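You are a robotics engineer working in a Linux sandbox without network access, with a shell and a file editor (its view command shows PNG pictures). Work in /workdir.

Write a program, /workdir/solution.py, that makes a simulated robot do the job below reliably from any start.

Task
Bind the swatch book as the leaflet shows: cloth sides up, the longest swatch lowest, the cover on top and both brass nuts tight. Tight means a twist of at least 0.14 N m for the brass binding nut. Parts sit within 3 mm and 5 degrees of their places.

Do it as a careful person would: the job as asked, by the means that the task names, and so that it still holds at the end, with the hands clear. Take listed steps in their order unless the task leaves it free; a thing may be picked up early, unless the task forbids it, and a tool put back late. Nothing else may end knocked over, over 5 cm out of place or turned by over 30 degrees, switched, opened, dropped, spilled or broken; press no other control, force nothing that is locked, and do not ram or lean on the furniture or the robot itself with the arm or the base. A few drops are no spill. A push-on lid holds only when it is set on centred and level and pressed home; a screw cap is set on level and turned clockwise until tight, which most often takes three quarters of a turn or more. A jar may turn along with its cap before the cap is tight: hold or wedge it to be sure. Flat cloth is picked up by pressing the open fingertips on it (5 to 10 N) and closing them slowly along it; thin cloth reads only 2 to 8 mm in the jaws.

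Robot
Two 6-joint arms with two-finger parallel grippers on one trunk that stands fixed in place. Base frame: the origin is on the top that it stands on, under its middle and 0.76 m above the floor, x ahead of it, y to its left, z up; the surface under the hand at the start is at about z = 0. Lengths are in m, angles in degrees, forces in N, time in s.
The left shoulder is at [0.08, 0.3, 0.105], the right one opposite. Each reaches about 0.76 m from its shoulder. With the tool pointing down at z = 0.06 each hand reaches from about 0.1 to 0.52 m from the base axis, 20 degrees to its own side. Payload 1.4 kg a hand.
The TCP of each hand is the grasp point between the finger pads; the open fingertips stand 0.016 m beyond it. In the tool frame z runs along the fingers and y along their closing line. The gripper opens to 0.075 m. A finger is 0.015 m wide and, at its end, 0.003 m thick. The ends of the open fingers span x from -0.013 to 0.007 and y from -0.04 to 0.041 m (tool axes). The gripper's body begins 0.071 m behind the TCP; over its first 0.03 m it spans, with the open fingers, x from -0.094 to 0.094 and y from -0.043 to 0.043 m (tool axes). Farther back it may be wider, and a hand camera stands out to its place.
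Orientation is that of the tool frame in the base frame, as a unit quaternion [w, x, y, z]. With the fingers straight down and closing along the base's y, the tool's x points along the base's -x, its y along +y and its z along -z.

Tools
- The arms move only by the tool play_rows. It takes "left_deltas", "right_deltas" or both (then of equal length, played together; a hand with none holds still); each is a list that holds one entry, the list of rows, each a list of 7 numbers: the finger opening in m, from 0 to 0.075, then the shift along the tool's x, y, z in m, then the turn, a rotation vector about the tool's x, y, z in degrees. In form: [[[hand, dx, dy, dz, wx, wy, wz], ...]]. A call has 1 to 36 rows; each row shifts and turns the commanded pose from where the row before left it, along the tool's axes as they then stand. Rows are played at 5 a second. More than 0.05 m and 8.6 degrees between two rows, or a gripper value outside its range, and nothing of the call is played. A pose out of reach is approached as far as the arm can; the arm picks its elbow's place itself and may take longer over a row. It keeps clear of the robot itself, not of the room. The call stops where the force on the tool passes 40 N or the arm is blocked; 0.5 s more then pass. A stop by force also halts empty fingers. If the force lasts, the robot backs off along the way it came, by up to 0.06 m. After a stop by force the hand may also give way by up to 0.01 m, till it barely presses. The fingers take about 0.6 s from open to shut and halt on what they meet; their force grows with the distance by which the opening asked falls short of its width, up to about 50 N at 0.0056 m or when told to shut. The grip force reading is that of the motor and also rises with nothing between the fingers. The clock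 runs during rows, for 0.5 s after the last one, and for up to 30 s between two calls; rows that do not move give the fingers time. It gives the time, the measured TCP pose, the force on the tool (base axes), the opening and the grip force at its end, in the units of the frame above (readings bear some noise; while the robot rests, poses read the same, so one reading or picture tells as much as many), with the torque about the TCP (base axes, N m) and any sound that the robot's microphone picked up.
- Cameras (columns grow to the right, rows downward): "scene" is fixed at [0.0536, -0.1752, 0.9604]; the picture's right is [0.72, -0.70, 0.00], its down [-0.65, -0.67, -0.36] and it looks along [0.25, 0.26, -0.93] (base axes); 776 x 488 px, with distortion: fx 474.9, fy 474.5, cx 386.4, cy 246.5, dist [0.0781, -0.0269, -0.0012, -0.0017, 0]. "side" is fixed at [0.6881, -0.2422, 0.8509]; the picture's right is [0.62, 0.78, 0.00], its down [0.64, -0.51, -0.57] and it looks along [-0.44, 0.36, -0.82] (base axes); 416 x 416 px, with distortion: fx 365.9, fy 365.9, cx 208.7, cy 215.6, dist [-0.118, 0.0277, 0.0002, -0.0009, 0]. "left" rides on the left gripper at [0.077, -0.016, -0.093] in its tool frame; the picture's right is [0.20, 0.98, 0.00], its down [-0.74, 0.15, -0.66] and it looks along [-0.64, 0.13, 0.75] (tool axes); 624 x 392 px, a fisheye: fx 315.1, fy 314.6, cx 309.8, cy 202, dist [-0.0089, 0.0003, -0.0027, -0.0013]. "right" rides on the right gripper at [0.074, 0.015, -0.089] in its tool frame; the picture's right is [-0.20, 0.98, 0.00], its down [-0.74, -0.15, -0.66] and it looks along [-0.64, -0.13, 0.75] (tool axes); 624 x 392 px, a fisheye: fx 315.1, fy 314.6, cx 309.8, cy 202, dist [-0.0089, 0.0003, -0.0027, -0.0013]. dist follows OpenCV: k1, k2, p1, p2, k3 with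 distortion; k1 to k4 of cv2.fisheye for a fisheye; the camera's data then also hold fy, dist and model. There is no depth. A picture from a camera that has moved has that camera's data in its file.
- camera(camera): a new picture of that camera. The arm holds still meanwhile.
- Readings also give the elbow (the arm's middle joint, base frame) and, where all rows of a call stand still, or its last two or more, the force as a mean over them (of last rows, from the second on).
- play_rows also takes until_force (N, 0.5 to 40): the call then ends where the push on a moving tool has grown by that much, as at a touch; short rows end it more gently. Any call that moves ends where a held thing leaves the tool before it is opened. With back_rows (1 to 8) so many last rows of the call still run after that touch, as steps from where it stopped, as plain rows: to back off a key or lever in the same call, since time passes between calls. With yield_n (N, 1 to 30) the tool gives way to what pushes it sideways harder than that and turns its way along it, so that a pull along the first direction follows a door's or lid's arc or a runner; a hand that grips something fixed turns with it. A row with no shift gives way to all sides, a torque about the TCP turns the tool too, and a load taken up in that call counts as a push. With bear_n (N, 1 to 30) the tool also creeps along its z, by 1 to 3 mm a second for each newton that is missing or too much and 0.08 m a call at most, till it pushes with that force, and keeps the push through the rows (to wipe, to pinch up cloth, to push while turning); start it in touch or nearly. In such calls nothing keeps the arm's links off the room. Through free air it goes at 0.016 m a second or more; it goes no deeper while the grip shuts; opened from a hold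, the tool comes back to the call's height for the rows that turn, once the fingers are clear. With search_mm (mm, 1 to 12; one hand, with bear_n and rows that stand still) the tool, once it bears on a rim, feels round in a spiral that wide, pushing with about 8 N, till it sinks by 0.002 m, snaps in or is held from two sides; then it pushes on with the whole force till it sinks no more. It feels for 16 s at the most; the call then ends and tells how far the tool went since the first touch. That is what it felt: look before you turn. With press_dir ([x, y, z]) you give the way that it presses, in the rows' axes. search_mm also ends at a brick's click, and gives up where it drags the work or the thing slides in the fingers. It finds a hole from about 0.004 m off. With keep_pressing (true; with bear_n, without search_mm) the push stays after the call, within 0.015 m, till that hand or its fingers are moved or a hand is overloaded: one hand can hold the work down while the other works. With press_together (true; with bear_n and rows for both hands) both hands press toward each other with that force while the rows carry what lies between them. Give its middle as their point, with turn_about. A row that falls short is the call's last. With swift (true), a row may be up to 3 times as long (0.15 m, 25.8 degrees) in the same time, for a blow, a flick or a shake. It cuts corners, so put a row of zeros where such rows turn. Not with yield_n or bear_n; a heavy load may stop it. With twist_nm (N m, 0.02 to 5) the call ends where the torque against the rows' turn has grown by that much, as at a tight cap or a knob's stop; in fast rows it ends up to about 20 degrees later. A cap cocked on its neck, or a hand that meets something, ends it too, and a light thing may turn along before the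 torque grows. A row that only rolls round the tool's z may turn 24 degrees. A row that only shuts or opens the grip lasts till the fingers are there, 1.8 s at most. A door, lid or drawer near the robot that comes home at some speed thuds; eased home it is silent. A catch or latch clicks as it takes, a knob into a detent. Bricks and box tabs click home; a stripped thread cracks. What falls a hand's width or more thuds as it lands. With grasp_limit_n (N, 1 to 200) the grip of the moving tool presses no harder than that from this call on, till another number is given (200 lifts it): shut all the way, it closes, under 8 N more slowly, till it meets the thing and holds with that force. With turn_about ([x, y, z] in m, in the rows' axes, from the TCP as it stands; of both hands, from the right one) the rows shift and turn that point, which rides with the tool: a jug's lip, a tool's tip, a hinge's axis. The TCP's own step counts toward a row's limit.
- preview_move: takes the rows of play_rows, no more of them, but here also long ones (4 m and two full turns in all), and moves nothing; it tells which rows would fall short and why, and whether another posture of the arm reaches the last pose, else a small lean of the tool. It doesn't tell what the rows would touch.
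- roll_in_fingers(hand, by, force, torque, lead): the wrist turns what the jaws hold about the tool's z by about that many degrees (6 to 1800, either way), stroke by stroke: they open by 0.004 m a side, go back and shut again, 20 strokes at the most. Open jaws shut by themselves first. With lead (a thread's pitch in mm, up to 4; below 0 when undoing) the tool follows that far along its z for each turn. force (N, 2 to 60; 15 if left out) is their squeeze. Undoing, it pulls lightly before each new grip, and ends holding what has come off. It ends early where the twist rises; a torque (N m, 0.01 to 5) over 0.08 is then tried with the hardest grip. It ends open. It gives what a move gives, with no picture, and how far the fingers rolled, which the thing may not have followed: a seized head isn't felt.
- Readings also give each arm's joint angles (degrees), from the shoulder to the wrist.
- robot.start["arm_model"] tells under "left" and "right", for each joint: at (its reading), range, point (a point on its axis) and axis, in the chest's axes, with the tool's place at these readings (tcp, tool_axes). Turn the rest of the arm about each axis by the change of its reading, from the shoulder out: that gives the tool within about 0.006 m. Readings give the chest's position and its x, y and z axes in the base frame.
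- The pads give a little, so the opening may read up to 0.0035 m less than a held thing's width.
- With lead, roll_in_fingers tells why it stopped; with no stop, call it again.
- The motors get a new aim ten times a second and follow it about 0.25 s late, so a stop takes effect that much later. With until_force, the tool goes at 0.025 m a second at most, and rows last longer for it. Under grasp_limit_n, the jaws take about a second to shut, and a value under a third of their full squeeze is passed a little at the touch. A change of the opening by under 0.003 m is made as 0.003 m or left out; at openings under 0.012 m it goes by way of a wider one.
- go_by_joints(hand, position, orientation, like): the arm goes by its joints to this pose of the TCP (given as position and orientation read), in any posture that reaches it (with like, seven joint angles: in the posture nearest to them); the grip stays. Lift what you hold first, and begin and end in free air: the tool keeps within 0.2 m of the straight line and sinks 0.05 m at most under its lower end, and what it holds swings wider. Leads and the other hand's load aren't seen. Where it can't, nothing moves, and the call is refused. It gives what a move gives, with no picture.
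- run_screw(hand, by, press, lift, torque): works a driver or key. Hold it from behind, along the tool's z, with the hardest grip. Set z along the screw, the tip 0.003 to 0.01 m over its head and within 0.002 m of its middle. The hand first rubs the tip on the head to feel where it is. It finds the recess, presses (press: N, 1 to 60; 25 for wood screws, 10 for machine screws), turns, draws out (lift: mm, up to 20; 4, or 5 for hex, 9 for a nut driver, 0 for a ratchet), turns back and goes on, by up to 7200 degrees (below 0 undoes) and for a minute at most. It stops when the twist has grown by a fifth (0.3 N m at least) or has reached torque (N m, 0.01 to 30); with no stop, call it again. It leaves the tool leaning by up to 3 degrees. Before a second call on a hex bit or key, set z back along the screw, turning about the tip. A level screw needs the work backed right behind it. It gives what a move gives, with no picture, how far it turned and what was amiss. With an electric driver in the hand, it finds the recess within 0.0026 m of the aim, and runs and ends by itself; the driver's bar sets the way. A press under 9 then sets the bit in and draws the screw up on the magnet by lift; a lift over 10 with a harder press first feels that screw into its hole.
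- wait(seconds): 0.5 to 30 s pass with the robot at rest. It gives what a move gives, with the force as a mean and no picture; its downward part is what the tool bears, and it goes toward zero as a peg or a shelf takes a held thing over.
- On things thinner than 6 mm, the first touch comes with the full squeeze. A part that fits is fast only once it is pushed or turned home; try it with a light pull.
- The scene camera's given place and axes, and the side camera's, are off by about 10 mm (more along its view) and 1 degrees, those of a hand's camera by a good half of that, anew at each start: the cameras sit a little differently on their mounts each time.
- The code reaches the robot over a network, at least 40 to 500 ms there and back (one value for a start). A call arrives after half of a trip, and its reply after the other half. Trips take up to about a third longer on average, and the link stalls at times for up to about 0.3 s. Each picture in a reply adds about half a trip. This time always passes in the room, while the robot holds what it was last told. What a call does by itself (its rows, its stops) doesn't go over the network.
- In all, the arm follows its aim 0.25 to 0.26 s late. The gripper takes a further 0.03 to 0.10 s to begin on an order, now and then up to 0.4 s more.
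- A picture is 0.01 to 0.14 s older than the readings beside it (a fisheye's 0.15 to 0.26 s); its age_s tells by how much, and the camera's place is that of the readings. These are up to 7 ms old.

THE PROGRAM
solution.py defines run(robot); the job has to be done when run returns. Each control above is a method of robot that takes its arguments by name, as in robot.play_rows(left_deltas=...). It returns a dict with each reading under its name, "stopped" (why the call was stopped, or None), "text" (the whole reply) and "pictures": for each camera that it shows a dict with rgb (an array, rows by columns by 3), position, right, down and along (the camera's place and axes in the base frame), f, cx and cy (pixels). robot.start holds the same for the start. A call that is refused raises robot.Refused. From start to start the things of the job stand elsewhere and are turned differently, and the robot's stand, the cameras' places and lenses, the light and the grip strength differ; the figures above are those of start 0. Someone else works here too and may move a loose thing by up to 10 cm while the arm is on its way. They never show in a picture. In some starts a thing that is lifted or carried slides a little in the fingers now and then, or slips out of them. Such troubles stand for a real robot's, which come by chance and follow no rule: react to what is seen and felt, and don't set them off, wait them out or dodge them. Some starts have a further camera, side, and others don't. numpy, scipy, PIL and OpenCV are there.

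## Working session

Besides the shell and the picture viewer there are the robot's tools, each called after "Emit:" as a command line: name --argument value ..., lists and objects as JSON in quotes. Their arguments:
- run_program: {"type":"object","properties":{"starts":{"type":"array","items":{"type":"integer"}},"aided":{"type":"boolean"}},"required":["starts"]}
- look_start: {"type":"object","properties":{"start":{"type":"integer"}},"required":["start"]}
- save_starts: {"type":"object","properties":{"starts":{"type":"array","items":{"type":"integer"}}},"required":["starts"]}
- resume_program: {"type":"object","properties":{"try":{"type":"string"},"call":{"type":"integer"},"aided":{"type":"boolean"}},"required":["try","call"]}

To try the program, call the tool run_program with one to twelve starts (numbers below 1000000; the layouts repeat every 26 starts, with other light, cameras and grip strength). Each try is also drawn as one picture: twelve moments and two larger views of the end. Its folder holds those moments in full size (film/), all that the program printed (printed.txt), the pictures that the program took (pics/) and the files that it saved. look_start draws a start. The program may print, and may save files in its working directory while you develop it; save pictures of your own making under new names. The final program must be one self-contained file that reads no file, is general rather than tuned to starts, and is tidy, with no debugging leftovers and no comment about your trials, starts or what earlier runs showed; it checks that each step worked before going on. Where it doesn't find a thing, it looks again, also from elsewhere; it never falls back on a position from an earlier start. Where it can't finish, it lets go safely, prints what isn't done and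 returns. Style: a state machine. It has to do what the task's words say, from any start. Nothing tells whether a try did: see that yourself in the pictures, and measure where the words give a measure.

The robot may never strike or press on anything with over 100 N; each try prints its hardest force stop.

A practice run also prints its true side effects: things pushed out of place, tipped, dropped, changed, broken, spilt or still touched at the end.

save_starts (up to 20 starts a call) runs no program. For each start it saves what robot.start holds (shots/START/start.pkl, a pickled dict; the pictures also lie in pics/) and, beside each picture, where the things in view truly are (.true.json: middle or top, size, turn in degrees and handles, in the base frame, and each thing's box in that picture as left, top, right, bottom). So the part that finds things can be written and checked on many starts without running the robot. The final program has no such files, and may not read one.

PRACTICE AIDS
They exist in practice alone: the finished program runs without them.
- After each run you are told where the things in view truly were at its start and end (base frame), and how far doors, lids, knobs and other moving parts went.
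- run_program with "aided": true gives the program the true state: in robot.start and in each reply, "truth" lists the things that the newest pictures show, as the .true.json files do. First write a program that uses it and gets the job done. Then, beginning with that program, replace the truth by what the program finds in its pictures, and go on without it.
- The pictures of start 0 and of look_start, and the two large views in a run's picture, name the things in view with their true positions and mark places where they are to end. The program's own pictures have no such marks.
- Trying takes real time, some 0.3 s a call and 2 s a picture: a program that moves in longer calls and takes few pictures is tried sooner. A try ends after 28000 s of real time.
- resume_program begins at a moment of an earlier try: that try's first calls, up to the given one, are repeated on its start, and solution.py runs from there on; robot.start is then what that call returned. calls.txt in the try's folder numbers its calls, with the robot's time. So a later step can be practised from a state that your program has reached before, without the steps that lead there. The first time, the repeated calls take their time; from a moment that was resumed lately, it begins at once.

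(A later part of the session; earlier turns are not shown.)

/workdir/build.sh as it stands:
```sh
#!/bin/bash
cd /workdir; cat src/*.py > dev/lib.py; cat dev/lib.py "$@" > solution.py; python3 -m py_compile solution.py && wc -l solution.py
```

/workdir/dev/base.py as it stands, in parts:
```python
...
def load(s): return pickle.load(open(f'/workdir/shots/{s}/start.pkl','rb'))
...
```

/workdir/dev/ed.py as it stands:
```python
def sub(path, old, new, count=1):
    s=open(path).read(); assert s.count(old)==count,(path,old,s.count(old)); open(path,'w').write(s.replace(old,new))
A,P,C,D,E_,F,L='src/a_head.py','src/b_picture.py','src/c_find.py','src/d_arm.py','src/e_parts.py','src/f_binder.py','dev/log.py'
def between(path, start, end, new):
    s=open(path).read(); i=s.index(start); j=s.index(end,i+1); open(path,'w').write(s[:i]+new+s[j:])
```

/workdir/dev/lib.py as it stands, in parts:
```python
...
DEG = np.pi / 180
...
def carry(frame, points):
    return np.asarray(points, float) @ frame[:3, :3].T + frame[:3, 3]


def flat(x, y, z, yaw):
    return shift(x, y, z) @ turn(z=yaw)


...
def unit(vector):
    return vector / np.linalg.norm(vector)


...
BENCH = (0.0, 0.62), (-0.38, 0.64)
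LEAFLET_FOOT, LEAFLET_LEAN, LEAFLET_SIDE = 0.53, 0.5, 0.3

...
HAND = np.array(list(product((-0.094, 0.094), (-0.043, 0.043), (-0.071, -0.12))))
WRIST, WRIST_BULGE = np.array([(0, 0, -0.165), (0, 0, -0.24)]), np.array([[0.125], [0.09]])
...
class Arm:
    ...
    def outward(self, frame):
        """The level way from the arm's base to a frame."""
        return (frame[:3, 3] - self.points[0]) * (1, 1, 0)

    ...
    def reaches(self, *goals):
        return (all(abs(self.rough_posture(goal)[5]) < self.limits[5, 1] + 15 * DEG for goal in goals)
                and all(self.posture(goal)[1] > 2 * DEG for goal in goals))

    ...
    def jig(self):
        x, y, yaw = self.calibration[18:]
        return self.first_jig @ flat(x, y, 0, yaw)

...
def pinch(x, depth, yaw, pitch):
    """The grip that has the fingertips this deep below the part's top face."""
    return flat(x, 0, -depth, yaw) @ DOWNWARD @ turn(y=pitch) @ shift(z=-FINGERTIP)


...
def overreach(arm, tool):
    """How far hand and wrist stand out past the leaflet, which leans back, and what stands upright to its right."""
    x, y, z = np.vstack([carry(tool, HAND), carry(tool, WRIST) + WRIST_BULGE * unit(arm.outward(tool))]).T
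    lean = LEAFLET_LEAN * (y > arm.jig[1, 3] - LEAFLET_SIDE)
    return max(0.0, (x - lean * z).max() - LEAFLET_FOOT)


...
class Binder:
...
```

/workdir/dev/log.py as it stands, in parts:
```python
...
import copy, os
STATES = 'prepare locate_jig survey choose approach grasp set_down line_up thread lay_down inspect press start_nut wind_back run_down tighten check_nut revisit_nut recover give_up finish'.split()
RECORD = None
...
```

View /workdir/v/a.png

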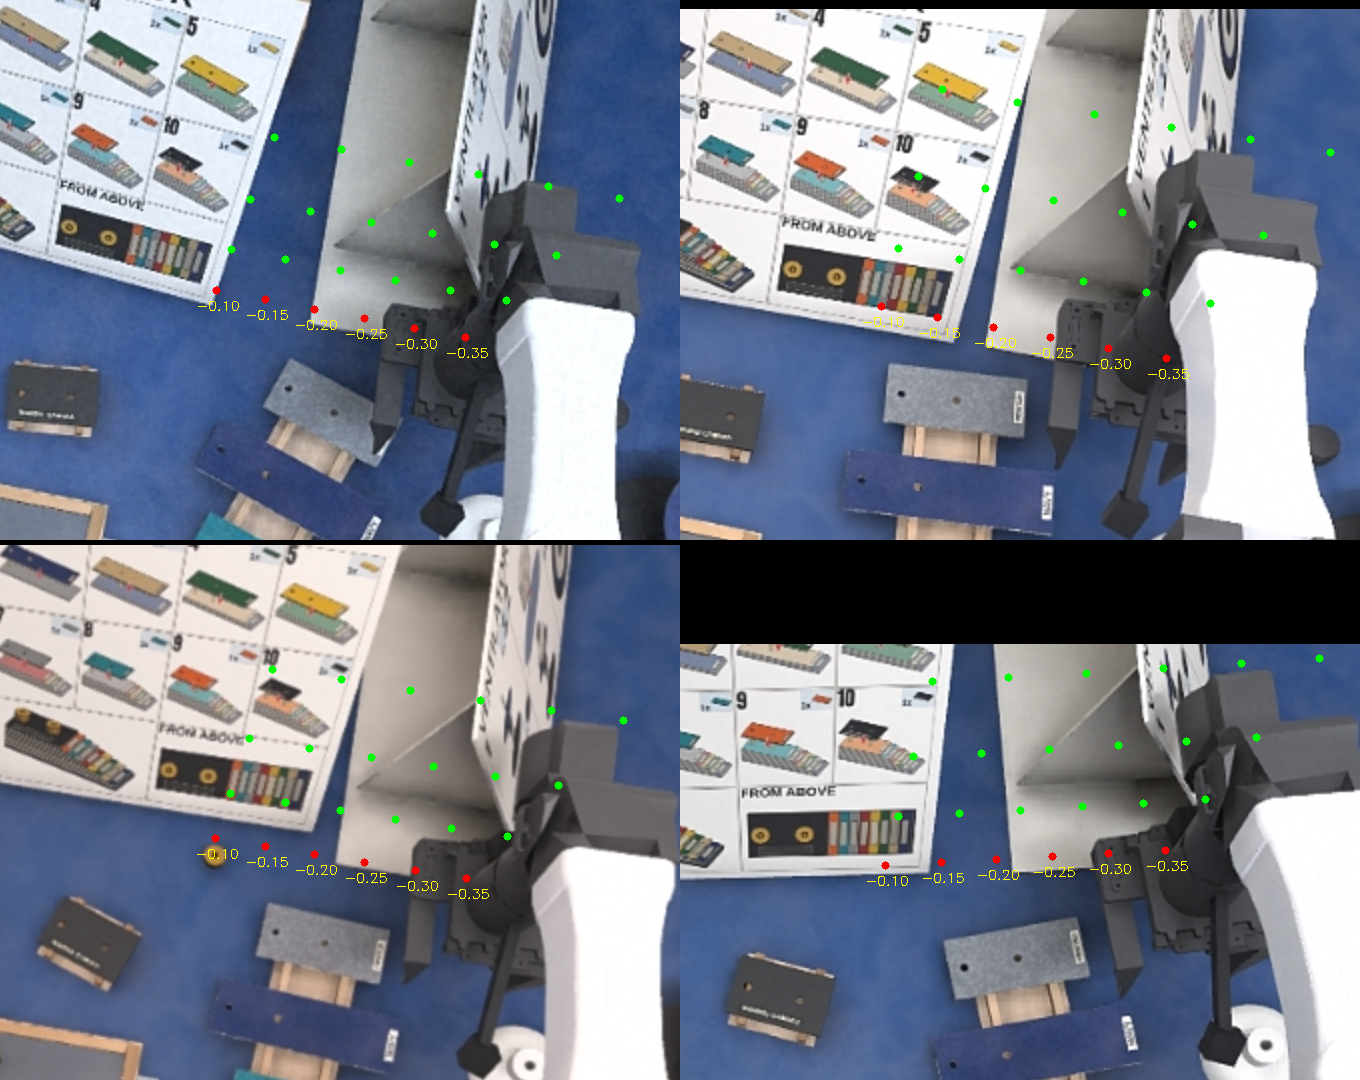

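```bash
cd /workdir && python3 - <<'E'
exec(open('/workdir/dev/ed.py').read())
sub(A,'0.53, 0.5, 0.3','0.53, 0.5, 0.355')
sub(E_,'''    lean = LEAFLET_LEAN * (y > arm.jig[1, 3] - LEAFLET_SIDE)
    return max(0.0, (x - lean * z).max() - LEAFLET_FOOT)''','''    past, beside = x - LEAFLET_FOOT, arm.jig[1, 3] - LEAFLET_SIDE - y
    return max(0.0, *(past - LEAFLET_LEAN * z), *np.minimum(past, beside))''')
sub(L," give_up finish'"," finish'")
E
./build.sh >/dev/null; (python3 dev/plan1.py 6 8 13 18 20 > /tmp/p0.txt 2>&1 & python3 dev/plan1.py 21 22 4 9 2 > /tmp/p1.txt 2>&1; wait); sort -n /tmp/p0.txt /tmp/p1.txt; sed -i 's/return {\*\*m.r,.text.:.ok.}/return {**m.r,"text":"ok"}/; s/.stopped.:.twist. if/"stopped":"torque" if/' dev/mock.py; python3 dev/mock.py 4 2>&1 | grep -v "^    " | tail -12
```

```text
 2 0.16 lS15|lR0 |lS0 |lS8 |lS0 |rS0>0.14,0.10,-30|lS8 |lS0 |lS0 |l75p-10/27|l90p-0/27 2s pv15 10 167
 4 0.06 rR8 |lR-8@-50>0.15,0.12,-105|lS0 |lS8 |lS0 |rR8 |rR8 |lS0 |lS0 |l90p-0/27|r90p20/25 4s pv39 11 176
 6 0.06 rR8 |lS0 |lS0 |rR8 |lS0 |rR8 |rR8 |lS0 |lS8 |l-90p-0/27|l90p-0/27 2s pv11 10 152
 8 0.06 rR8 |lR0>0.17,0.16,-105|lS0 |rR8 |lS0 |rR8 |rR8 |lS0 |lS0 |l-15p20/27|l-90p-0/27 2s pv16 10 170
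 9 0.06 rR8 |lR-8>0.12,0.12,-15|lS0 |rR8 |lS0 |rR8 |rR8 |lS0 |lS0 |l0p20/27!8|l90p-0/27 7s pv21 10 255
13 0.06 rR8 |lS0 |lS0 |rR8 |lS0 |rR8 |rR8 |lS0 |lS8 |l-90p10/27|l-90p-0/27 2s pv11 10 156
18 0.19 lS15|lR0 |lS0 |lS0 |lS0 |rR0>0.15,0.10,-90|lS8 |lS0 |lS0 |l-90p-0/27|r-90p-0/0!8>0.18,0.14,-45 4s pv20 10 166
20 0.06 rR8 |lS0 |lS0 |rR8 |lS0 |rR8 |rR8 |lS0 |lS8 |l-135p-0/27|r60p20/25!2 2s pv11 10 196
21 0.06 rR8 |lS-15>0.12,0.12,-15|lS0 |rR8 |lS0 |rR8!4|rR8 |lS0 |lS8 |l60p-0/27|l-90p-0/27 3s pv26 11 167
22 0.06 rR8 |lS0 |lS0 |rR8 |lS0 |rR8 |rR8 |lS0 |lR-15|l-90p-0/27|l90p-0/27 2s pv11 10 160
 572.0 #338 wind_back [10] right
 576.0 #340 run_down [10] right
 580.0 #341 wind_back [10] right
 584.0 #343 tighten [10] right
 593.0 #345 wind_back [10] right
 597.0 #347 tighten [10] right
 605.0 #348 wind_back [10] right
 609.8 #351 tighten [10] right
 617.8 #352 check_nut [10] right
 620.8 #355 finish [11] right
The book is bound.
END 627.6000000000009 356 0
```

```bash
cd /workdir && grep -A12 "choose \[10\]" runs/015_start18/log.txt | cut -c1-200 | head -40; cd dev; python3 - <<'E'
import sys; sys.path.insert(0,'/workdir/dev')
from lib import *
from base import load, truth
class R: pass
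r=R(); r.start=load(18); B=Binder(r)
for side in ('right','left'):
  a=B.arms[side]; a.first_jig=flat(.28,.243,0,-90*DEG)
  for yaw in (-90,-45,0,45,90,135,180):
    for p in (0,-20,20,30):
        T=flat(.483,-.15,.014,yaw*DEG)@pinch(0,.0105,0,p*DEG); W=carry(T,WRIST)+WRIST_BULGE*unit(a.outward(T))
        if a.reaches(T): print(side,yaw,p,f'{overreach(a,T)*1e3:.0f}',W.round(3).tolist(),carry(T,HAND)[:,0].max().round(3))
E
```

```text
 551.7 #318 choose [10] left
    plan right (491.9 -145.3 14.0 yaw -90.0 tilt 0.0 0.0) S 0 via (165.0 160.0 14.0 yaw -28.9 tilt 0.0 0.0)
 551.7 #319 approach [10] left
    ! 321 play_rows {} the right forearm leant on something, up to 5 N
    seen 0@(467,-151,14,-0)
    measure (467.1 -151.3 7.0 yaw -0.0 tilt 0.0 0.0) rim:47/48 bore:20/20 wall:20/22 TRUE(281 237 54 yaw 2 tilt 0) TRUE(483 -150 7 yaw 104 tilt 0)
    plan right (467.1 -151.3 14.0 yaw 90.0 tilt 0.0 0.0) S 0 via (165.0 160.0 14.0 yaw -28.9 tilt 0.0 0.0)
 574.3 #323 approach [10] right
    ! 324 play_rows {} the right forearm leant on something, up to 5 N
    seen 0@(462,-152,14,-0)
    measure (462.0 -151.7 7.0 yaw -0.0 tilt 0.0 0.0) rim:47/48 bore:19/20 wall:21/22 TRUE(281 237 54 yaw 2 tilt 0) TRUE(483 -150 7 yaw 104 tilt 0)
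    plan right (462.0 -151.7 14.0 yaw 90.0 tilt 0.0 0.0) S 0 via (165.0 160.0 14.0 yaw -28.9 tilt 0.0 0.0)
 612.1 #326 grasp [10] right
--
 664.8 #340 choose [10] right
    plan left (177.0 158.9 18.9 yaw -90.0 tilt 0.0 0.0) S 0 
 664.8 #341 approach [10] right
    seen 0@(197,152,17,-0)
    measure (197.9 150.8 7.1 yaw -0.0 tilt 0.0 0.0) rim:48/48 bore:18/20 wall:18/22 TRUE(281 238 54 yaw 3 tilt 0) TRUE(200 156 7 yaw -11 tilt 0)
    plan left (197.9 150.8 14.1 yaw -150.0 tilt 0.0 0.0) S 0 
 674.9 #345 approach [10] left
    seen 
  SETBACK it is not where it was seen
 678.8 #347 recover [10] left
    seen 
 681.2 #350 choose [10] left
 681.2 #350 survey [10] left
    seen 
    seen 
    seen 0@(198,155,16,-0)
 691.4 #356 choose [10] left
    plan left (198.1 154.7 14.0 yaw -150.0 tilt 0.0 0.0) S 0 
 691.4 #357 approach [10] left
    seen 
  SETBACK it is not where it was seen
 696.3 #359 recover [10] left
    seen 
 698.8 #362 choose [10] left
 698.8 #362 survey [10] left
    seen 
right -90 0 8 [[0.601, -0.108, 0.184], [0.568, -0.12, 0.26]] 0.526
right -90 -20 0 [[0.6, -0.045, 0.174], [0.567, -0.031, 0.244]] 0.526
right -90 20 59 [[0.601, -0.171, 0.174], [0.568, -0.208, 0.244]] 0.526
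right -90 30 72 [[0.602, -0.201, 0.16], [0.568, -0.249, 0.225]] 0.526
right -45 0 50 [[0.601, -0.108, 0.184], [0.568, -0.12, 0.26]] 0.58
right -45 -20 25 [[0.557, -0.063, 0.174], [0.506, -0.057, 0.244]] 0.555
right 0 0 47 [[0.601, -0.108, 0.184], [0.568, -0.12, 0.26]] 0.577
right 0 -20 12 [[0.539, -0.108, 0.174], [0.48, -0.12, 0.244]] 0.542
right 45 0 8 [[0.601, -0.108, 0.184], [0.568, -0.12, 0.26]] 0.58
right 45 -20 27 [[0.557, -0.153, 0.174], [0.506, -0.182, 0.244]] 0.555
right 90 0 8 [[0.601, -0.108, 0.184], [0.568, -0.12, 0.26]] 0.526
right 90 -20 59 [[0.601, -0.171, 0.174], [0.568, -0.208, 0.244]] 0.526
right 135 0 50 [[0.601, -0.108, 0.184], [0.568, -0.12, 0.26]] 0.58
right 135 20 25 [[0.557, -0.063, 0.174], [0.506, -0.057, 0.244]] 0.555
right 135 30 10 [[0.536, -0.042, 0.16], [0.477, -0.028, 0.225]] 0.54
```

```bash
cd /workdir && sed -i 's/0.53, 0.5, 0.355/0.53, 0.5, 0.33/' src/a_head.py && ./build.sh >/dev/null; (python3 dev/plan1.py 6 8 13 18 20 > /tmp/p0.txt 2>&1 & python3 dev/plan1.py 21 22 4 25 0 > /tmp/p1.txt 2>&1; wait); sort -n /tmp/p0.txt /tmp/p1.txt; for k in 1 2; do python3 dev/mock.py 1$k 0.02 $k 2>&1 | grep -v "^    " | tail -3; done; ./build.sh dev/dbg.py dev/log.py
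```

```text
 0 0.06 rR8 |lR0>0.12,0.10,150|lS0 |rR8 |lS-8|rR8 |rR8 |lS0 |lS8 |l-15p-0/27|l-135p-0/27 4s pv15 10 196
 4 0.06 rR8 |lR-8@-50>0.15,0.12,-105|lS0 |lS8 |lS0 |rR8 |rR8 |lS0 |lS0 |l90p-0/27|r90p20/25 4s pv39 11 176
 6 0.06 rR8 |lS0 |lS0 |rR8 |lS0 |rS0!6>0.15,0.00,-180|rR8 |lS0 |lS8 |l-90p-0/27|l90p-0/27 2s pv15 10 240
 8 0.06 rR8 |lR0>0.17,0.16,-105|lS0 |rR8 |lS0 |rR8 |rR8 |lS0 |lS0 |l-15p20/27|l-90p-0/27 3s pv16 10 170
13 0.06 rR8 |lS0 |lS0 |rR8 |lS0 |rR8 |rR8 |lS0 |lS8 |l-90p10/27|l-90p-0/27 2s pv11 10 156
18 0.19 lS15|lR0 |lS0 |lS0 |lS0 |rR0>0.15,0.10,-90|lS8 |lS0 |lS0 |l-90p-0/27|r0p30/11>0.18,0.16,0 7s pv20 10 166
20 0.06 rR8 |lS0 |lS0 |rR8 |lS0 |rR8 |rR8 |lS0 |lS8 |l-135p-0/27|r60p20/25!2 2s pv11 10 196
21 0.06 rR8 |lS-15>0.12,0.12,-15|lS0 |rR8 |lS0 |rR8!4|rR8 |lS0 |lS8 |l60p-0/27|l-90p-0/27 3s pv26 11 167
22 0.06 rR8 |lS0 |lS0 |rR8 |lS0 |rR8 |rR8 |lS0 |lR-15|l-90p-0/27|l90p-0/27 2s pv11 10 160
25 0.01 rR0 |lS0 |lS0 |rR0 |lS0 |rR0 |rR0 |lS0 |rR8 |l90p-0/27|l-45p-0/27 2s pv11 10 152
 277.0 #138 finish [1] right
Not done: the swatch of 164 mm, the swatch of 153 mm, the swatch of 142 mm, the swatch of 131 mm, the swatch of 120 mm, the swatch of 109 mm, the swatch of 98 mm, the cover, the first nut, the second nut
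END 279.2000000000003 140 10
 303.0 #160 finish [2] right
Not done: the swatch of 153 mm, the swatch of 142 mm, the swatch of 131 mm, the swatch of 120 mm, the swatch of 109 mm, the swatch of 98 mm, the cover, the first nut, the second nut
END 305.2000000000005 162 9
1704 solution.py
```

Emit:
run_program --starts '[30,31,50,35,38,44,27,32,34,39,41,42]' --aided true

```text
start 30: the program ran to its end; ended at 502 s after 309 calls; force stops 0; side effects: none; picture: runs/016_start30/film.png
truly, at the start (base frame, m): blue canvas swatch middle [0.317, -0.173, 0.015], turned -112.0 degrees; beige canvas swatch middle [0.167, 0.321, 0.015], turned -84.0 degrees; green canvas swatch middle [0.42, 0.348, 0.015], turned -84.0 degrees; yellow canvas swatch middle [0.159, -0.109, 0.015], turned -112.0 degrees; red canvas swatch middle [0.251, 0.33, 0.015], turned -84.0 degrees; grey canvas swatch middle [0.396, -0.204, 0.015], turned -112.0 degrees; teal canvas swatch middle [0.238, -0.141, 0.015], turned -112.0 degrees; orange canvas swatch middle [0.336, 0.339, 0.015], turned -84.0 degrees; swatch book cover middle [0.439, 0.074, 0.015], turned -115.0 degrees; brass binding nut middle [0.379, 0.185, 0.007], turned -84.0 degrees; brass binding nut middle [0.473, -0.015, 0.007], turned -36.0 degrees; rain hood middle [0.36, -0.4, 0.016], turned 0.0 degrees; swatch rest middle [0.293, 0.335, 0.007], turned -84.0 degrees; swatch rest middle [0.277, -0.157, 0.007], turned -112.0 degrees; cracked louver middle [0.23, -0.41, 0.017], turned 0.0 degrees; knurled hood nut middle [0.5, -0.49, 0.012], turned 0.0 degrees
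truly, at the end (base frame, m): blue canvas swatch middle [0.278, 0.063, 0.013], turned -92.0 degrees; beige canvas swatch middle [0.278, 0.069, 0.017], turned -92.0 degrees; green canvas swatch middle [0.42, 0.348, 0.015], turned -84.0 degrees; yellow canvas swatch middle [0.159, -0.109, 0.015], turned -112.0 degrees; red canvas swatch middle [0.251, 0.33, 0.015], turned -84.0 degrees; grey canvas swatch middle [0.396, -0.204, 0.015], turned -112.0 degrees; teal canvas swatch middle [0.238, -0.141, 0.015], turned -112.0 degrees; orange canvas swatch middle [0.336, 0.339, 0.015], turned -84.0 degrees; swatch book cover middle [0.439, 0.074, 0.015], turned -115.0 degrees; brass binding nut middle [0.379, 0.185, 0.007], turned -84.0 degrees; brass binding nut middle [0.473, -0.015, 0.007], turned -36.0 degrees; cracked louver middle [0.23, -0.41, 0.017], turned 0.0 degrees; scrap tray middle [0.215, -0.56, 0.014], turned 0.0 degrees; swatch rest middle [0.293, 0.335, 0.007], turned -84.0 degrees; cover pole middle [0.38, -0.55, 0.099], turned 0.0 degrees; rain hood middle [0.36, -0.4, 0.016], turned 0.0 degrees
Setback with the swatch of 164 mm: it is not in its place
Setback with the swatch of 164 mm: it is not where it was seen
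Setback with the swatch of 164 mm: it is not to be seen
Setback with the swatch of 164 mm: it is not where it was seen
Setback with the swatch of 164 mm: it is not where it was seen
Setback with the swatch of 164 mm: it is not where it was seen
Not done: the swatch of 164 mm, the swatch of 153 mm, the swatch of 142 mm, the swatch of 131 mm, the swatch of 120 mm, the swatch of 109 mm, the swatch of 98 mm, the cover, the first nut, the second nut

start 31: the program ran to its end; ended at 776 s after 440 calls; force stops 0; side effects: none; picture: runs/016_start31/film.png
truly, at the start (base frame, m): blue canvas swatch middle [0.355, -0.158, 0.015], turned -77.0 degrees; beige canvas swatch middle [0.19, 0.303, 0.015], turned -96.0 degrees; green canvas swatch middle [0.444, 0.275, 0.015], turned -96.0 degrees; yellow canvas swatch middle [0.189, -0.197, 0.015], turned -77.0 degrees; red canvas swatch middle [0.275, 0.293, 0.015], turned -96.0 degrees; grey canvas swatch middle [0.437, -0.138, 0.015], turned -77.0 degrees; teal canvas swatch middle [0.272, -0.178, 0.015], turned -77.0 degrees; orange canvas swatch middle [0.359, 0.284, 0.015], turned -96.0 degrees; swatch book cover middle [0.412, 0.073, 0.015], turned -90.0 degrees; brass binding nut middle [0.198, 0.132, 0.007], turned 95.0 degrees; brass binding nut middle [0.395, 0.151, 0.007], turned -84.0 degrees; swatch rest middle [0.316, 0.289, 0.007], turned -96.0 degrees; rain hood middle [0.36, -0.4, 0.016], turned 0.0 degrees; swatch rest middle [0.313, -0.168, 0.007], turned -77.0 degrees; cracked louver middle [0.23, -0.41, 0.017], turned 0.0 degrees; knurled hood nut middle [0.5, -0.49, 0.012], turned 0.0 degrees
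truly, at the end (base frame, m): blue canvas swatch middle [0.281, 0.062, 0.013], turned -89.0 degrees; beige canvas swatch middle [0.281, 0.067, 0.017], turned -89.0 degrees; green canvas swatch middle [0.281, 0.073, 0.021], turned -89.0 degrees; yellow canvas swatch middle [0.281, 0.079, 0.025], turned -89.0 degrees; red canvas swatch middle [0.279, 0.085, 0.029], turned -89.0 degrees; grey canvas swatch middle [0.28, 0.09, 0.033], turned -89.0 degrees; teal canvas swatch middle [0.28, 0.095, 0.037], turned -89.0 degrees; orange canvas swatch middle [0.28, 0.101, 0.041], turned -89.0 degrees; swatch book cover middle [0.279, 0.106, 0.045], turned -90.0 degrees; brass binding nut middle [0.28, 0.137, 0.054], turned -75.0 degrees; brass binding nut middle [0.28, 0.089, 0.054], turned -131.0 degrees; cracked louver middle [0.23, -0.41, 0.017], turned 0.0 degrees; scrap tray middle [0.215, -0.56, 0.014], turned 0.0 degrees; cover pole middle [0.38, -0.55, 0.099], turned 0.0 degrees; rain hood middle [0.36, -0.4, 0.016], turned 0.0 degrees; swatch rest middle [0.316, 0.289, 0.007], turned -96.0 degrees
The book is bound.

start 50: the program ran to its end; ended at 189 s after 463 calls; force stops 0; side effects: none; picture: runs/016_start50/film.png
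truly, at the start (base frame, m): blue canvas swatch middle [0.263, -0.118, 0.015], turned -91.0 degrees; beige canvas swatch middle [0.167, 0.343, 0.015], turned -78.0 degrees; green canvas swatch middle [0.416, 0.398, 0.015], turned -78.0 degrees; yellow canvas swatch middle [0.094, -0.114, 0.015], turned -91.0 degrees; red canvas swatch middle [0.25, 0.361, 0.015], turned -78.0 degrees; grey canvas swatch middle [0.348, -0.119, 0.015], turned -91.0 degrees; teal canvas swatch middle [0.178, -0.116, 0.015], turned -91.0 degrees; orange canvas swatch middle [0.333, 0.379, 0.015], turned -78.0 degrees; swatch book cover middle [0.407, 0.207, 0.015], turned -108.0 degrees; brass binding nut middle [0.439, -0.056, 0.007], turned -46.0 degrees; brass binding nut middle [0.342, 0.007, 0.007], turned 141.0 degrees; rain hood middle [0.36, -0.3, 0.016], turned 0.0 degrees; swatch rest middle [0.407, 0.207, 0.007], turned -108.0 degrees; cover pole middle [0.38, -0.45, 0.099], turned 0.0 degrees; knurled hood nut middle [0.5, -0.39, 0.012], turned 0.0 degrees; swatch rest middle [0.291, 0.37, 0.007], turned -78.0 degrees
truly, at the end (base frame, m): blue canvas swatch middle [0.279, 0.162, 0.013], turned -90.0 degrees; beige canvas swatch middle [0.167, 0.343, 0.015], turned -78.0 degrees; green canvas swatch middle [0.416, 0.398, 0.015], turned -78.0 degrees; yellow canvas swatch middle [0.094, -0.114, 0.015], turned -91.0 degrees; red canvas swatch middle [0.25, 0.361, 0.015], turned -78.0 degrees; grey canvas swatch middle [0.348, -0.119, 0.015], turned -91.0 degrees; teal canvas swatch middle [0.178, -0.116, 0.015], turned -91.0 degrees; orange canvas swatch middle [0.333, 0.379, 0.015], turned -78.0 degrees; swatch book cover middle [0.407, 0.207, 0.015], turned -108.0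 degrees; brass binding nut middle [0.439, -0.056, 0.007], turned -46.0 degrees; brass binding nut middle [0.342, 0.007, 0.007], turned 141.0 degrees; scrap tray middle [0.215, -0.46, 0.014], turned 0.0 degrees; swatch rest middle [0.291, 0.37, 0.007], turned -78.0 degrees; cracked louver middle [0.23, -0.31, 0.017], turned 0.0 degrees; cover pole middle [0.38, -0.45, 0.099], turned 0.0 degrees; rain hood middle [0.36, -0.3, 0.016], turned 0.0 degrees
Setback with the swatch of 164 mm: no arm can take it from where it lies
Setback with the swatch of 164 mm: no arm can take it from where it lies
Setback with the swatch of 164 mm: no arm can take it from where it lies
Setback with the swatch of 164 mm: no arm can take it from where it lies
Setback with the swatch of 164 mm: no arm can take it from where it lies
Setback with the swatch of 164 mm: no arm can take it from where it lies
Not done: the swatch of 164 mm, the swatch of 153 mm, the swatch of 142 mm, the swatch of 131 mm, the swatch of 120 mm, the swatch of 109 mm, the swatch of 98 mm, the cover, the first nut, the second nut

start 35: the program ran to its end; ended at 748 s after 442 calls; force stops 0; side effects: none; picture: runs/016_start35/film.png
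truly, at the start (base frame, m): blue canvas swatch middle [0.351, -0.155, 0.015], turned -67.0 degrees; beige canvas swatch middle [0.184, 0.321, 0.015], turned -100.0 degrees; green canvas swatch middle [0.436, 0.278, 0.015], turned -100.0 degrees; yellow canvas swatch middle [0.195, -0.222, 0.015], turned -67.0 degrees; red canvas swatch middle [0.268, 0.307, 0.015], turned -100.0 degrees; grey canvas swatch middle [0.429, -0.121, 0.015], turned -67.0 degrees; teal canvas swatch middle [0.273, -0.189, 0.015], turned -67.0 degrees; orange canvas swatch middle [0.352, 0.292, 0.015], turned -100.0 degrees; swatch book cover middle [0.416, 0.088, 0.015], turned -80.0 degrees; brass binding nut middle [0.538, 0.357, 0.007], turned -94.0 degrees; brass binding nut middle [0.382, 0.165, 0.007], turned 130.0 degrees; swatch rest middle [0.309, 0.3, 0.007], turned -100.0 degrees; rain hood middle [0.36, -0.4, 0.016], turned 0.0 degrees; swatch rest middle [0.311, -0.172, 0.007], turned -67.0 degrees; cracked louver middle [0.23, -0.41, 0.017], turned 0.0 degrees; swatch rest middle [0.416, 0.088, 0.007], turned -80.0 degrees
truly, at the end (base frame, m): blue canvas swatch middle [0.279, 0.062, 0.013], turned -91.0 degrees; beige canvas swatch middle [0.279, 0.066, 0.017], turned -91.0 degrees; green canvas swatch middle [0.279, 0.073, 0.021], turned -90.0 degrees; yellow canvas swatch middle [0.279, 0.078, 0.025], turned -90.0 degrees; red canvas swatch middle [0.28, 0.084, 0.029], turned -90.0 degrees; grey canvas swatch middle [0.28, 0.09, 0.033], turned -90.0 degrees; teal canvas swatch middle [0.28, 0.095, 0.037], turned -90.0 degrees; orange canvas swatch middle [0.279, 0.099, 0.041], turned -89.0 degrees; swatch book cover middle [0.28, 0.105, 0.045], turned -89.0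 degrees; brass binding nut middle [0.28, 0.088, 0.054], turned -54.0 degrees; brass binding nut middle [0.28, 0.136, 0.054], turned 103.0 degrees; cracked louver middle [0.23, -0.41, 0.017], turned 0.0 degrees; scrap tray middle [0.215, -0.56, 0.014], turned 0.0 degrees; cover pole middle [0.38, -0.55, 0.099], turned 0.0 degrees; rain hood middle [0.36, -0.4, 0.016], turned 0.0 degrees; swatch rest middle [0.309, 0.3, 0.007], turned -100.0 degrees
Setback with the cover: it is not where it was seen
The book is bound.

start 38: the program ran to its end; ended at 791 s after 421 calls; force stops 0; side effects: none; picture: runs/016_start38/film.png
truly, at the start (base frame, m): blue canvas swatch middle [0.357, -0.204, 0.015], turned -72.0 degrees; beige canvas swatch middle [0.17, 0.284, 0.015], turned -85.0 degrees; green canvas swatch middle [0.424, 0.308, 0.015], turned -85.0 degrees; yellow canvas swatch middle [0.195, -0.257, 0.015], turned -72.0 degrees; red canvas swatch middle [0.254, 0.292, 0.015], turned -85.0 degrees; grey canvas swatch middle [0.438, -0.178, 0.015], turned -72.0 degrees; teal canvas swatch middle [0.276, -0.231, 0.015], turned -72.0 degrees; orange canvas swatch middle [0.339, 0.3, 0.015], turned -85.0 degrees; swatch book cover middle [0.422, -0.015, 0.015], turned -73.0 degrees; brass binding nut middle [0.419, 0.177, 0.007], turned 111.0 degrees; brass binding nut middle [0.169, 0.009, 0.007], turned -117.0 degrees; swatch rest middle [0.296, 0.296, 0.007], turned -85.0 degrees; rain hood middle [0.36, -0.4, 0.016], turned 0.0 degrees; swatch rest middle [0.316, -0.218, 0.007], turned -72.0 degrees; cracked louver middle [0.23, -0.41, 0.017], turned 0.0 degrees; knurled hood nut middle [0.5, -0.49, 0.012], turned 0.0 degrees
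truly, at the end (base frame, m): blue canvas swatch middle [0.279, 0.061, 0.013], turned -91.0 degrees; beige canvas swatch middle [0.279, 0.067, 0.017], turned -91.0 degrees; green canvas swatch middle [0.28, 0.073, 0.021], turned -90.0 degrees; yellow canvas swatch middle [0.279, 0.079, 0.025], turned -91.0 degrees; red canvas swatch middle [0.28, 0.084, 0.029], turned -91.0 degrees; grey canvas swatch middle [0.28, 0.089, 0.033], turned -91.0 degrees; teal canvas swatch middle [0.28, 0.095, 0.037], turned -90.0 degrees; orange canvas swatch middle [0.28, 0.1, 0.041], turned -90.0 degrees; swatch book cover middle [0.28, 0.105, 0.045], turned -90.0 degrees; brass binding nut middle [0.28, 0.088, 0.054], turned 60.0 degrees; brass binding nut middle [0.28, 0.136, 0.054], turned -171.0 degrees; cracked louver middle [0.23, -0.41, 0.017], turned 0.0 degrees; scrap tray middle [0.215, -0.56, 0.014], turned 0.0 degrees; rain hood middle [0.36, -0.4, 0.016], turned 0.0 degrees; swatch rest middle [0.296, 0.296, 0.007], turned -85.0 degrees; cover pole middle [0.38, -0.55, 0.099], turned 0.0 degrees
The book is bound.

start 44: the program ran to its end; ended at 694 s after 404 calls; force stops 0; side effects: none; picture: runs/016_start44/film.png
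truly, at the start (base frame, m): blue canvas swatch middle [0.301, -0.103, 0.015], turned -105.0 degrees; beige canvas swatch middle [0.166, 0.386, 0.015], turned -91.0 degrees; green canvas swatch middle [0.421, 0.383, 0.015], turned -91.0 degrees; yellow canvas swatch middle [0.137, -0.06, 0.015], turned -105.0 degrees; red canvas swatch middle [0.251, 0.385, 0.015], turned -91.0 degrees; grey canvas swatch middle [0.383, -0.124, 0.015], turned -105.0 degrees; teal canvas swatch middle [0.219, -0.082, 0.015], turned -105.0 degrees; orange canvas swatch middle [0.336, 0.384, 0.015], turned -91.0 degrees; swatch book cover middle [0.427, 0.204, 0.015], turned -89.0 degrees; brass binding nut middle [0.184, 0.208, 0.007], turned 9.0 degrees; brass binding nut middle [0.483, -0.15, 0.007], turned 104.0 degrees; rain hood middle [0.36, -0.3, 0.016], turned 0.0 degrees; swatch rest middle [0.427, 0.204, 0.007], turned -89.0 degrees; swatch rest middle [0.293, 0.385, 0.007], turned -91.0 degrees; cover pole middle [0.38, -0.45, 0.099], turned 0.0 degrees; knurled hood nut middle [0.5, -0.39, 0.012], turned 0.0 degrees
truly, at the end (base frame, m): blue canvas swatch middle [0.28, 0.163, 0.013], turned -89.0 degrees; beige canvas swatch middle [0.281, 0.167, 0.017], turned -89.0 degrees; green canvas swatch middle [0.28, 0.173, 0.021], turned -90.0 degrees; yellow canvas swatch middle [0.281, 0.179, 0.025], turned -89.0 degrees; red canvas swatch middle [0.28, 0.184, 0.029], turned -90.0 degrees; grey canvas swatch middle [0.28, 0.189, 0.033], turned -90.0 degrees; teal canvas swatch middle [0.281, 0.196, 0.037], turned -90.0 degrees; orange canvas swatch middle [0.28, 0.201, 0.041], turned -90.0 degrees; swatch book cover middle [0.28, 0.207, 0.045], turned -90.0 degrees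; brass binding nut middle [0.28, 0.237, 0.054], turned 178.0 degrees; brass binding nut middle [0.28, 0.189, 0.054], turned -157.0 degrees; scrap tray middle [0.215, -0.46, 0.014], turned 0.0 degrees; cracked louver middle [0.23, -0.31, 0.017], turned 0.0 degrees; swatch rest middle [0.293, 0.385, 0.007], turned -91.0 degrees; cover pole middle [0.38, -0.45, 0.099], turned 0.0 degrees; rain hood middle [0.36, -0.3, 0.016], turned 0.0 degrees
The book is bound.

start 27: the program ran to its end; ended at 628 s after 353 calls; force stops 0; side effects: none; picture: runs/016_start27/film.png
truly, at the start (base frame, m): blue canvas swatch middle [0.323, -0.097, 0.015], turned -74.0 degrees; beige canvas swatch middle [0.229, 0.398, 0.015], turned -89.0 degrees; green canvas swatch middle [0.484, 0.403, 0.015], turned -89.0 degrees; yellow canvas swatch middle [0.16, -0.145, 0.015], turned -74.0 degrees; red canvas swatch middle [0.314, 0.4, 0.015], turned -89.0 degrees; grey canvas swatch middle [0.404, -0.074, 0.015], turned -74.0 degrees; teal canvas swatch middle [0.241, -0.121, 0.015], turned -74.0 degrees; orange canvas swatch middle [0.399, 0.401, 0.015], turned -89.0 degrees; swatch book cover middle [0.437, 0.179, 0.015], turned -91.0 degrees; brass binding nut middle [0.17, 0.215, 0.007], turned -154.0 degrees; brass binding nut middle [0.361, 0.279, 0.007], turned -11.0 degrees; rain hood middle [0.36, -0.3, 0.016], turned 0.0 degrees; swatch rest middle [0.356, 0.401, 0.007], turned -89.0 degrees; swatch rest middle [0.437, 0.179, 0.007], turned -91.0 degrees; cover pole middle [0.38, -0.45, 0.099], turned 0.0 degrees; knurled hood nut middle [0.5, -0.39, 0.012], turned 0.0 degrees
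truly, at the end (base frame, m): blue canvas swatch middle [0.28, 0.162, 0.013], turned -90.0 degrees; beige canvas swatch middle [0.28, 0.168, 0.017], turned -90.0 degrees; green canvas swatch middle [0.28, 0.172, 0.021], turned -90.0 degrees; yellow canvas swatch middle [0.28, 0.178, 0.025], turned -89.0 degrees; red canvas swatch middle [0.279, 0.184, 0.029], turned -90.0 degrees; grey canvas swatch middle [0.28, 0.189, 0.033], turned -89.0 degrees; teal canvas swatch middle [0.28, 0.195, 0.037], turned -89.0 degrees; orange canvas swatch middle [0.279, 0.2, 0.041], turned -89.0 degrees; swatch book cover middle [0.279, 0.205, 0.045], turned -89.0 degrees; brass binding nut middle [0.28, 0.236, 0.054], turned 11.0 degrees; brass binding nut middle [0.28, 0.188, 0.054], turned 95.0 degrees; scrap tray middle [0.215, -0.46, 0.014], turned 0.0 degrees; cracked louver middle [0.23, -0.31, 0.017], turned 0.0 degrees; cover pole middle [0.38, -0.45, 0.099], turned 0.0 degrees; swatch rest middle [0.356, 0.401, 0.007], turned -89.0 degrees; rain hood middle [0.36, -0.3, 0.016], turned 0.0 degrees
The book is bound.

start 32: the program ran to its end; ended at 926 s after 542 calls; force stops 0; side effects: none; picture: runs/016_start32/film.png
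truly, at the start (base frame, m): blue canvas swatch middle [0.37, -0.21, 0.015], turned -109.0 degrees; beige canvas swatch middle [0.193, 0.281, 0.015], turned -68.0 degrees; green canvas swatch middle [0.429, 0.377, 0.015], turned -68.0 degrees; yellow canvas swatch middle [0.209, -0.155, 0.015], turned -109.0 degrees; red canvas swatch middle [0.272, 0.313, 0.015], turned -68.0 degrees; grey canvas swatch middle [0.451, -0.237, 0.015], turned -109.0 degrees; teal canvas swatch middle [0.29, -0.182, 0.015], turned -109.0 degrees; orange canvas swatch middle [0.35, 0.345, 0.015], turned -68.0 degrees; swatch book cover middle [0.415, 0.027, 0.015], turned -84.0 degrees; brass binding nut middle [0.132, 0.077, 0.007], turned 136.0 degrees; brass binding nut middle [0.378, 0.181, 0.007], turned -71.0 degrees; swatch rest middle [0.311, 0.329, 0.007], turned -68.0 degrees; rain hood middle [0.36, -0.4, 0.016], turned 0.0 degrees; swatch rest middle [0.33, -0.196, 0.007], turned -109.0 degrees; cracked louver middle [0.23, -0.41, 0.017], turned 0.0 degrees; knurled hood nut middle [0.5, -0.49, 0.012], turned 0.0 degrees
truly, at the end (base frame, m): blue canvas swatch middle [0.281, 0.062, 0.013], turned -89.0 degrees; beige canvas swatch middle [0.28, 0.068, 0.017], turned -89.0 degrees; green canvas swatch middle [0.28, 0.073, 0.021], turned -89.0 degrees; yellow canvas swatch middle [0.281, 0.079, 0.025], turned -88.0 degrees; red canvas swatch middle [0.281, 0.084, 0.029], turned -90.0 degrees; grey canvas swatch middle [0.28, 0.089, 0.033], turned -90.0 degrees; teal canvas swatch middle [0.28, 0.095, 0.037], turned -90.0 degrees; orange canvas swatch middle [0.28, 0.101, 0.041], turned -90.0 degrees; swatch book cover middle [0.28, 0.107, 0.045], turned -90.0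 degrees; brass binding nut middle [0.28, 0.089, 0.054], turned -86.0 degrees; brass binding nut middle [0.28, 0.137, 0.054], turned -101.0 degrees; cracked louver middle [0.23, -0.41, 0.017], turned 0.0 degrees; scrap tray middle [0.215, -0.56, 0.014], turned 0.0 degrees; cover pole middle [0.38, -0.55, 0.099], turned 0.0 degrees; rain hood middle [0.36, -0.4, 0.016], turned 0.0 degrees; swatch rest middle [0.311, 0.329, 0.007], turned -68.0 degrees
Setback with the swatch of 175 mm: the jig is not where it seemed to be
Setback with the swatch of 175 mm: the jig is not where it seemed to be
Setback with the swatch of 175 mm: it is not where it was seen
Setback with the swatch of 120 mm: the left arm was stopped: stopped in row 15 (left hand): the held thing left the tool; the commanded pose is now the measured one
Setback with the swatch of 109 mm: it does not go onto the posts
The book is bound.

start 34: the program ran to its end; ended at 737 s after 436 calls; force stops 0; side effects: none; picture: runs/016_start34/film.png
truly, at the start (base frame, m): blue canvas swatch middle [0.379, -0.136, 0.015], turned -71.0 degrees; beige canvas swatch middle [0.197, 0.365, 0.015], turned -103.0 degrees; green canvas swatch middle [0.445, 0.307, 0.015], turned -103.0 degrees; yellow canvas swatch middle [0.218, -0.192, 0.015], turned -71.0 degrees; red canvas swatch middle [0.28, 0.346, 0.015], turned -103.0 degrees; grey canvas swatch middle [0.459, -0.108, 0.015], turned -71.0 degrees; teal canvas swatch middle [0.298, -0.164, 0.015], turned -71.0 degrees; orange canvas swatch middle [0.363, 0.326, 0.015], turned -103.0 degrees; swatch book cover middle [0.396, 0.153, 0.015], turned -82.0 degrees; brass binding nut middle [0.503, 0.124, 0.007], turned 81.0 degrees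; brass binding nut middle [0.171, 0.035, 0.007], turned -151.0 degrees; swatch rest middle [0.321, 0.336, 0.007], turned -103.0 degrees; rain hood middle [0.36, -0.4, 0.016], turned 0.0 degrees; swatch rest middle [0.396, 0.153, 0.007], turned -82.0 degrees; swatch rest middle [0.338, -0.151, 0.007], turned -71.0 degrees; cracked louver middle [0.23, -0.41, 0.017], turned 0.0 degrees
truly, at the end (base frame, m): blue canvas swatch middle [0.279, 0.061, 0.013], turned -90.0 degrees; beige canvas swatch middle [0.279, 0.068, 0.017], turned -90.0 degrees; green canvas swatch middle [0.279, 0.072, 0.021], turned -90.0 degrees; yellow canvas swatch middle [0.28, 0.079, 0.025], turned -89.0 degrees; red canvas swatch middle [0.279, 0.084, 0.029], turned -90.0 degrees; grey canvas swatch middle [0.28, 0.089, 0.033], turned -89.0 degrees; teal canvas swatch middle [0.279, 0.095, 0.037], turned -89.0 degrees; orange canvas swatch middle [0.28, 0.1, 0.041], turned -89.0 degrees; swatch book cover middle [0.279, 0.106, 0.045], turned -89.0 degrees; brass binding nut middle [0.28, 0.088, 0.054], turned 37.0 degrees; brass binding nut middle [0.279, 0.136, 0.054], turned -6.0 degrees; cracked louver middle [0.23, -0.41, 0.017], turned 0.0 degrees; scrap tray middle [0.215, -0.56, 0.014], turned 0.0 degrees; cover pole middle [0.38, -0.55, 0.099], turned 0.0 degrees; swatch rest middle [0.321, 0.336, 0.007], turned -103.0 degrees; rain hood middle [0.36, -0.4, 0.016], turned 0.0 degrees
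Setback with the swatch of 109 mm: it has slid too far in the fingers
The book is bound.

start 39: the program ran to its end; ended at 898 s after 403 calls; force stops 0; side effects: none; picture: runs/016_start39/film.png
truly, at the start (base frame, m): blue canvas swatch middle [0.391, -0.192, 0.015], turned -85.0 degrees; beige canvas swatch middle [0.212, 0.275, 0.015], turned -78.0 degrees; green canvas swatch middle [0.461, 0.33, 0.015], turned -78.0 degrees; yellow canvas swatch middle [0.221, -0.206, 0.015], turned -85.0 degrees; red canvas swatch middle [0.295, 0.293, 0.015], turned -78.0 degrees; grey canvas swatch middle [0.475, -0.185, 0.015], turned -85.0 degrees; teal canvas swatch middle [0.306, -0.199, 0.015], turned -85.0 degrees; orange canvas swatch middle [0.378, 0.311, 0.015], turned -78.0 degrees; swatch book cover middle [0.417, 0.02, 0.015], turned -88.0 degrees; brass binding nut middle [0.274, -0.102, 0.007], turned -129.0 degrees; brass binding nut middle [0.137, 0.064, 0.007], turned -85.0 degrees; swatch rest middle [0.336, 0.302, 0.007], turned -78.0 degrees; rain hood middle [0.36, -0.4, 0.016], turned 0.0 degrees; swatch rest middle [0.348, -0.196, 0.007], turned -85.0 degrees; cracked louver middle [0.23, -0.41, 0.017], turned 0.0 degrees; knurled hood nut middle [0.5, -0.49, 0.012], turned 0.0 degrees
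truly, at the end (base frame, m): blue canvas swatch middle [0.28, 0.061, 0.013], turned -90.0 degrees; beige canvas swatch middle [0.281, 0.067, 0.017], turned -90.0 degrees; green canvas swatch middle [0.28, 0.073, 0.021], turned -90.0 degrees; yellow canvas swatch middle [0.281, 0.078, 0.025], turned -90.0 degrees; red canvas swatch middle [0.281, 0.084, 0.029], turned -89.0 degrees; grey canvas swatch middle [0.281, 0.089, 0.033], turned -90.0 degrees; teal canvas swatch middle [0.281, 0.095, 0.037], turned -90.0 degrees; orange canvas swatch middle [0.281, 0.1, 0.041], turned -89.0 degrees; swatch book cover middle [0.28, 0.105, 0.045], turned -90.0 degrees; brass binding nut middle [0.28, 0.089, 0.054], turned -178.0 degrees; brass binding nut middle [0.28, 0.137, 0.054], turned 58.0 degrees; cracked louver middle [0.23, -0.41, 0.017], turned 0.0 degrees; scrap tray middle [0.215, -0.56, 0.014], turned 0.0 degrees; cover pole middle [0.38, -0.55, 0.099], turned 0.0 degrees; rain hood middle [0.36, -0.4, 0.016], turned 0.0 degrees; swatch rest middle [0.336, 0.302, 0.007], turned -78.0 degrees
Setback with the second nut: it is not in the fingers as it should be
The book is bound.

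start 41: the program ran to its end; ended at 769 s after 454 calls; force stops 0; side effects: none; picture: runs/016_start41/film.png
truly, at the start (base frame, m): blue canvas swatch middle [0.382, -0.133, 0.015], turned -93.0 degrees; beige canvas swatch middle [0.242, 0.407, 0.015], turned -106.0 degrees; green canvas swatch middle [0.488, 0.339, 0.015], turned -106.0 degrees; yellow canvas swatch middle [0.212, -0.123, 0.015], turned -93.0 degrees; red canvas swatch middle [0.324, 0.385, 0.015], turned -106.0 degrees; grey canvas swatch middle [0.467, -0.137, 0.015], turned -93.0 degrees; teal canvas swatch middle [0.297, -0.128, 0.015], turned -93.0 degrees; orange canvas swatch middle [0.406, 0.362, 0.015], turned -106.0 degrees; swatch book cover middle [0.396, 0.154, 0.015], turned -61.0 degrees; brass binding nut middle [0.204, 0.025, 0.007], turned 32.0 degrees; brass binding nut middle [0.386, 0.252, 0.007], turned -92.0 degrees; rain hood middle [0.36, -0.35, 0.016], turned 0.0 degrees; swatch rest middle [0.364, 0.373, 0.007], turned -106.0 degrees; swatch rest middle [0.396, 0.154, 0.007], turned -61.0 degrees; cracked louver middle [0.23, -0.36, 0.017], turned 0.0 degrees; swatch rest middle [0.339, -0.13, 0.007], turned -93.0 degrees
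truly, at the end (base frame, m): blue canvas swatch middle [0.28, 0.113, 0.013], turned -89.0 degrees; beige canvas swatch middle [0.28, 0.117, 0.017], turned -89.0 degrees; green canvas swatch middle [0.28, 0.123, 0.021], turned -89.0 degrees; yellow canvas swatch middle [0.28, 0.129, 0.025], turned -89.0 degrees; red canvas swatch middle [0.279, 0.135, 0.029], turned -90.0 degrees; grey canvas swatch middle [0.279, 0.139, 0.033], turned -89.0 degrees; teal canvas swatch middle [0.279, 0.144, 0.037], turned -89.0 degrees; orange canvas swatch middle [0.28, 0.15, 0.041], turned -89.0 degrees; swatch book cover middle [0.279, 0.156, 0.045], turned -89.0 degrees; brass binding nut middle [0.279, 0.186, 0.054], turned -96.0 degrees; brass binding nut middle [0.28, 0.138, 0.054], turned -132.0 degrees; scrap tray middle [0.215, -0.51, 0.014], turned 0.0 degrees; cracked louver middle [0.23, -0.36, 0.017], turned 0.0 degrees; cover pole middle [0.38, -0.5, 0.099], turned 0.0 degrees; rain hood middle [0.36, -0.35, 0.016], turned 0.0 degrees; swatch rest middle [0.364, 0.373, 0.007], turned -106.0 degrees
Setback with the swatch of 175 mm: the jig is not where it seemed to be
Setback with the swatch of 175 mm: the jig is not where it seemed to be
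Setback with the swatch of 175 mm: the right arm was stopped: it fell short
Setback with the swatch of 175 mm: it is not in the fingers as it should be
The book is bound.

start 42: the program ran to its end; ended at 783 s after 437 calls; force stops 0; side effects: none; picture: runs/016_start42/film.png
truly, at the start (base frame, m): blue canvas swatch middle [0.31, -0.121, 0.015], turned -96.0 degrees; beige canvas swatch middle [0.194, 0.419, 0.015], turned -88.0 degrees; green canvas swatch middle [0.448, 0.43, 0.015], turned -88.0 degrees; yellow canvas swatch middle [0.142, -0.102, 0.015], turned -96.0 degrees; red canvas swatch middle [0.278, 0.423, 0.015], turned -88.0 degrees; grey canvas swatch middle [0.395, -0.13, 0.015], turned -96.0 degrees; teal canvas swatch middle [0.226, -0.111, 0.015], turned -96.0 degrees; orange canvas swatch middle [0.363, 0.426, 0.015], turned -88.0 degrees; swatch book cover middle [0.416, 0.153, 0.015], turned -98.0 degrees; brass binding nut middle [0.481, 0.295, 0.007], turned -115.0 degrees; brass binding nut middle [0.346, 0.328, 0.007], turned -157.0 degrees; rain hood middle [0.36, -0.3, 0.016], turned 0.0 degrees; cover pole middle [0.38, -0.45, 0.099], turned 0.0 degrees; knurled hood nut middle [0.5, -0.39, 0.012], turned 0.0 degrees; cracked louver middle [0.23, -0.31, 0.017], turned 0.0 degrees; swatch rest middle [0.268, -0.116, 0.007], turned -96.0 degrees
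truly, at the end (base frame, m): blue canvas swatch middle [0.28, 0.163, 0.013], turned -89.0 degrees; beige canvas swatch middle [0.28, 0.168, 0.017], turned -89.0 degrees; green canvas swatch middle [0.28, 0.174, 0.021], turned -89.0 degrees; yellow canvas swatch middle [0.28, 0.179, 0.025], turned -88.0 degrees; red canvas swatch middle [0.28, 0.184, 0.029], turned -89.0 degrees; grey canvas swatch middle [0.279, 0.19, 0.033], turned -89.0 degrees; teal canvas swatch middle [0.279, 0.195, 0.037], turned -89.0 degrees; orange canvas swatch middle [0.279, 0.201, 0.041], turned -89.0 degrees; swatch book cover middle [0.279, 0.207, 0.045], turned -89.0 degrees; brass binding nut middle [0.28, 0.188, 0.054], turned -151.0 degrees; brass binding nut middle [0.279, 0.236, 0.054], turned -173.0 degrees; scrap tray middle [0.215, -0.46, 0.014], turned 0.0 degrees; swatch rest middle [0.32, 0.424, 0.007], turned -88.0 degrees; cracked louver middle [0.23, -0.31, 0.017], turned 0.0 degrees; cover pole middle [0.38, -0.45, 0.099], turned 0.0 degrees; rain hood middle [0.36, -0.3, 0.016], turned 0.0 degrees
Setback with the swatch of 120 mm: the jig is not where it seemed to be
Setback with the swatch of 120 mm: the jig is not where it seemed to be
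Setback with the swatch of 120 mm: the right arm was stopped: stopped in row 4 (right hand): the held thing left the tool; the commanded pose is now the measured one
Setback with the swatch of 120 mm: it is not in the fingers as it should be
The book is bound.
```

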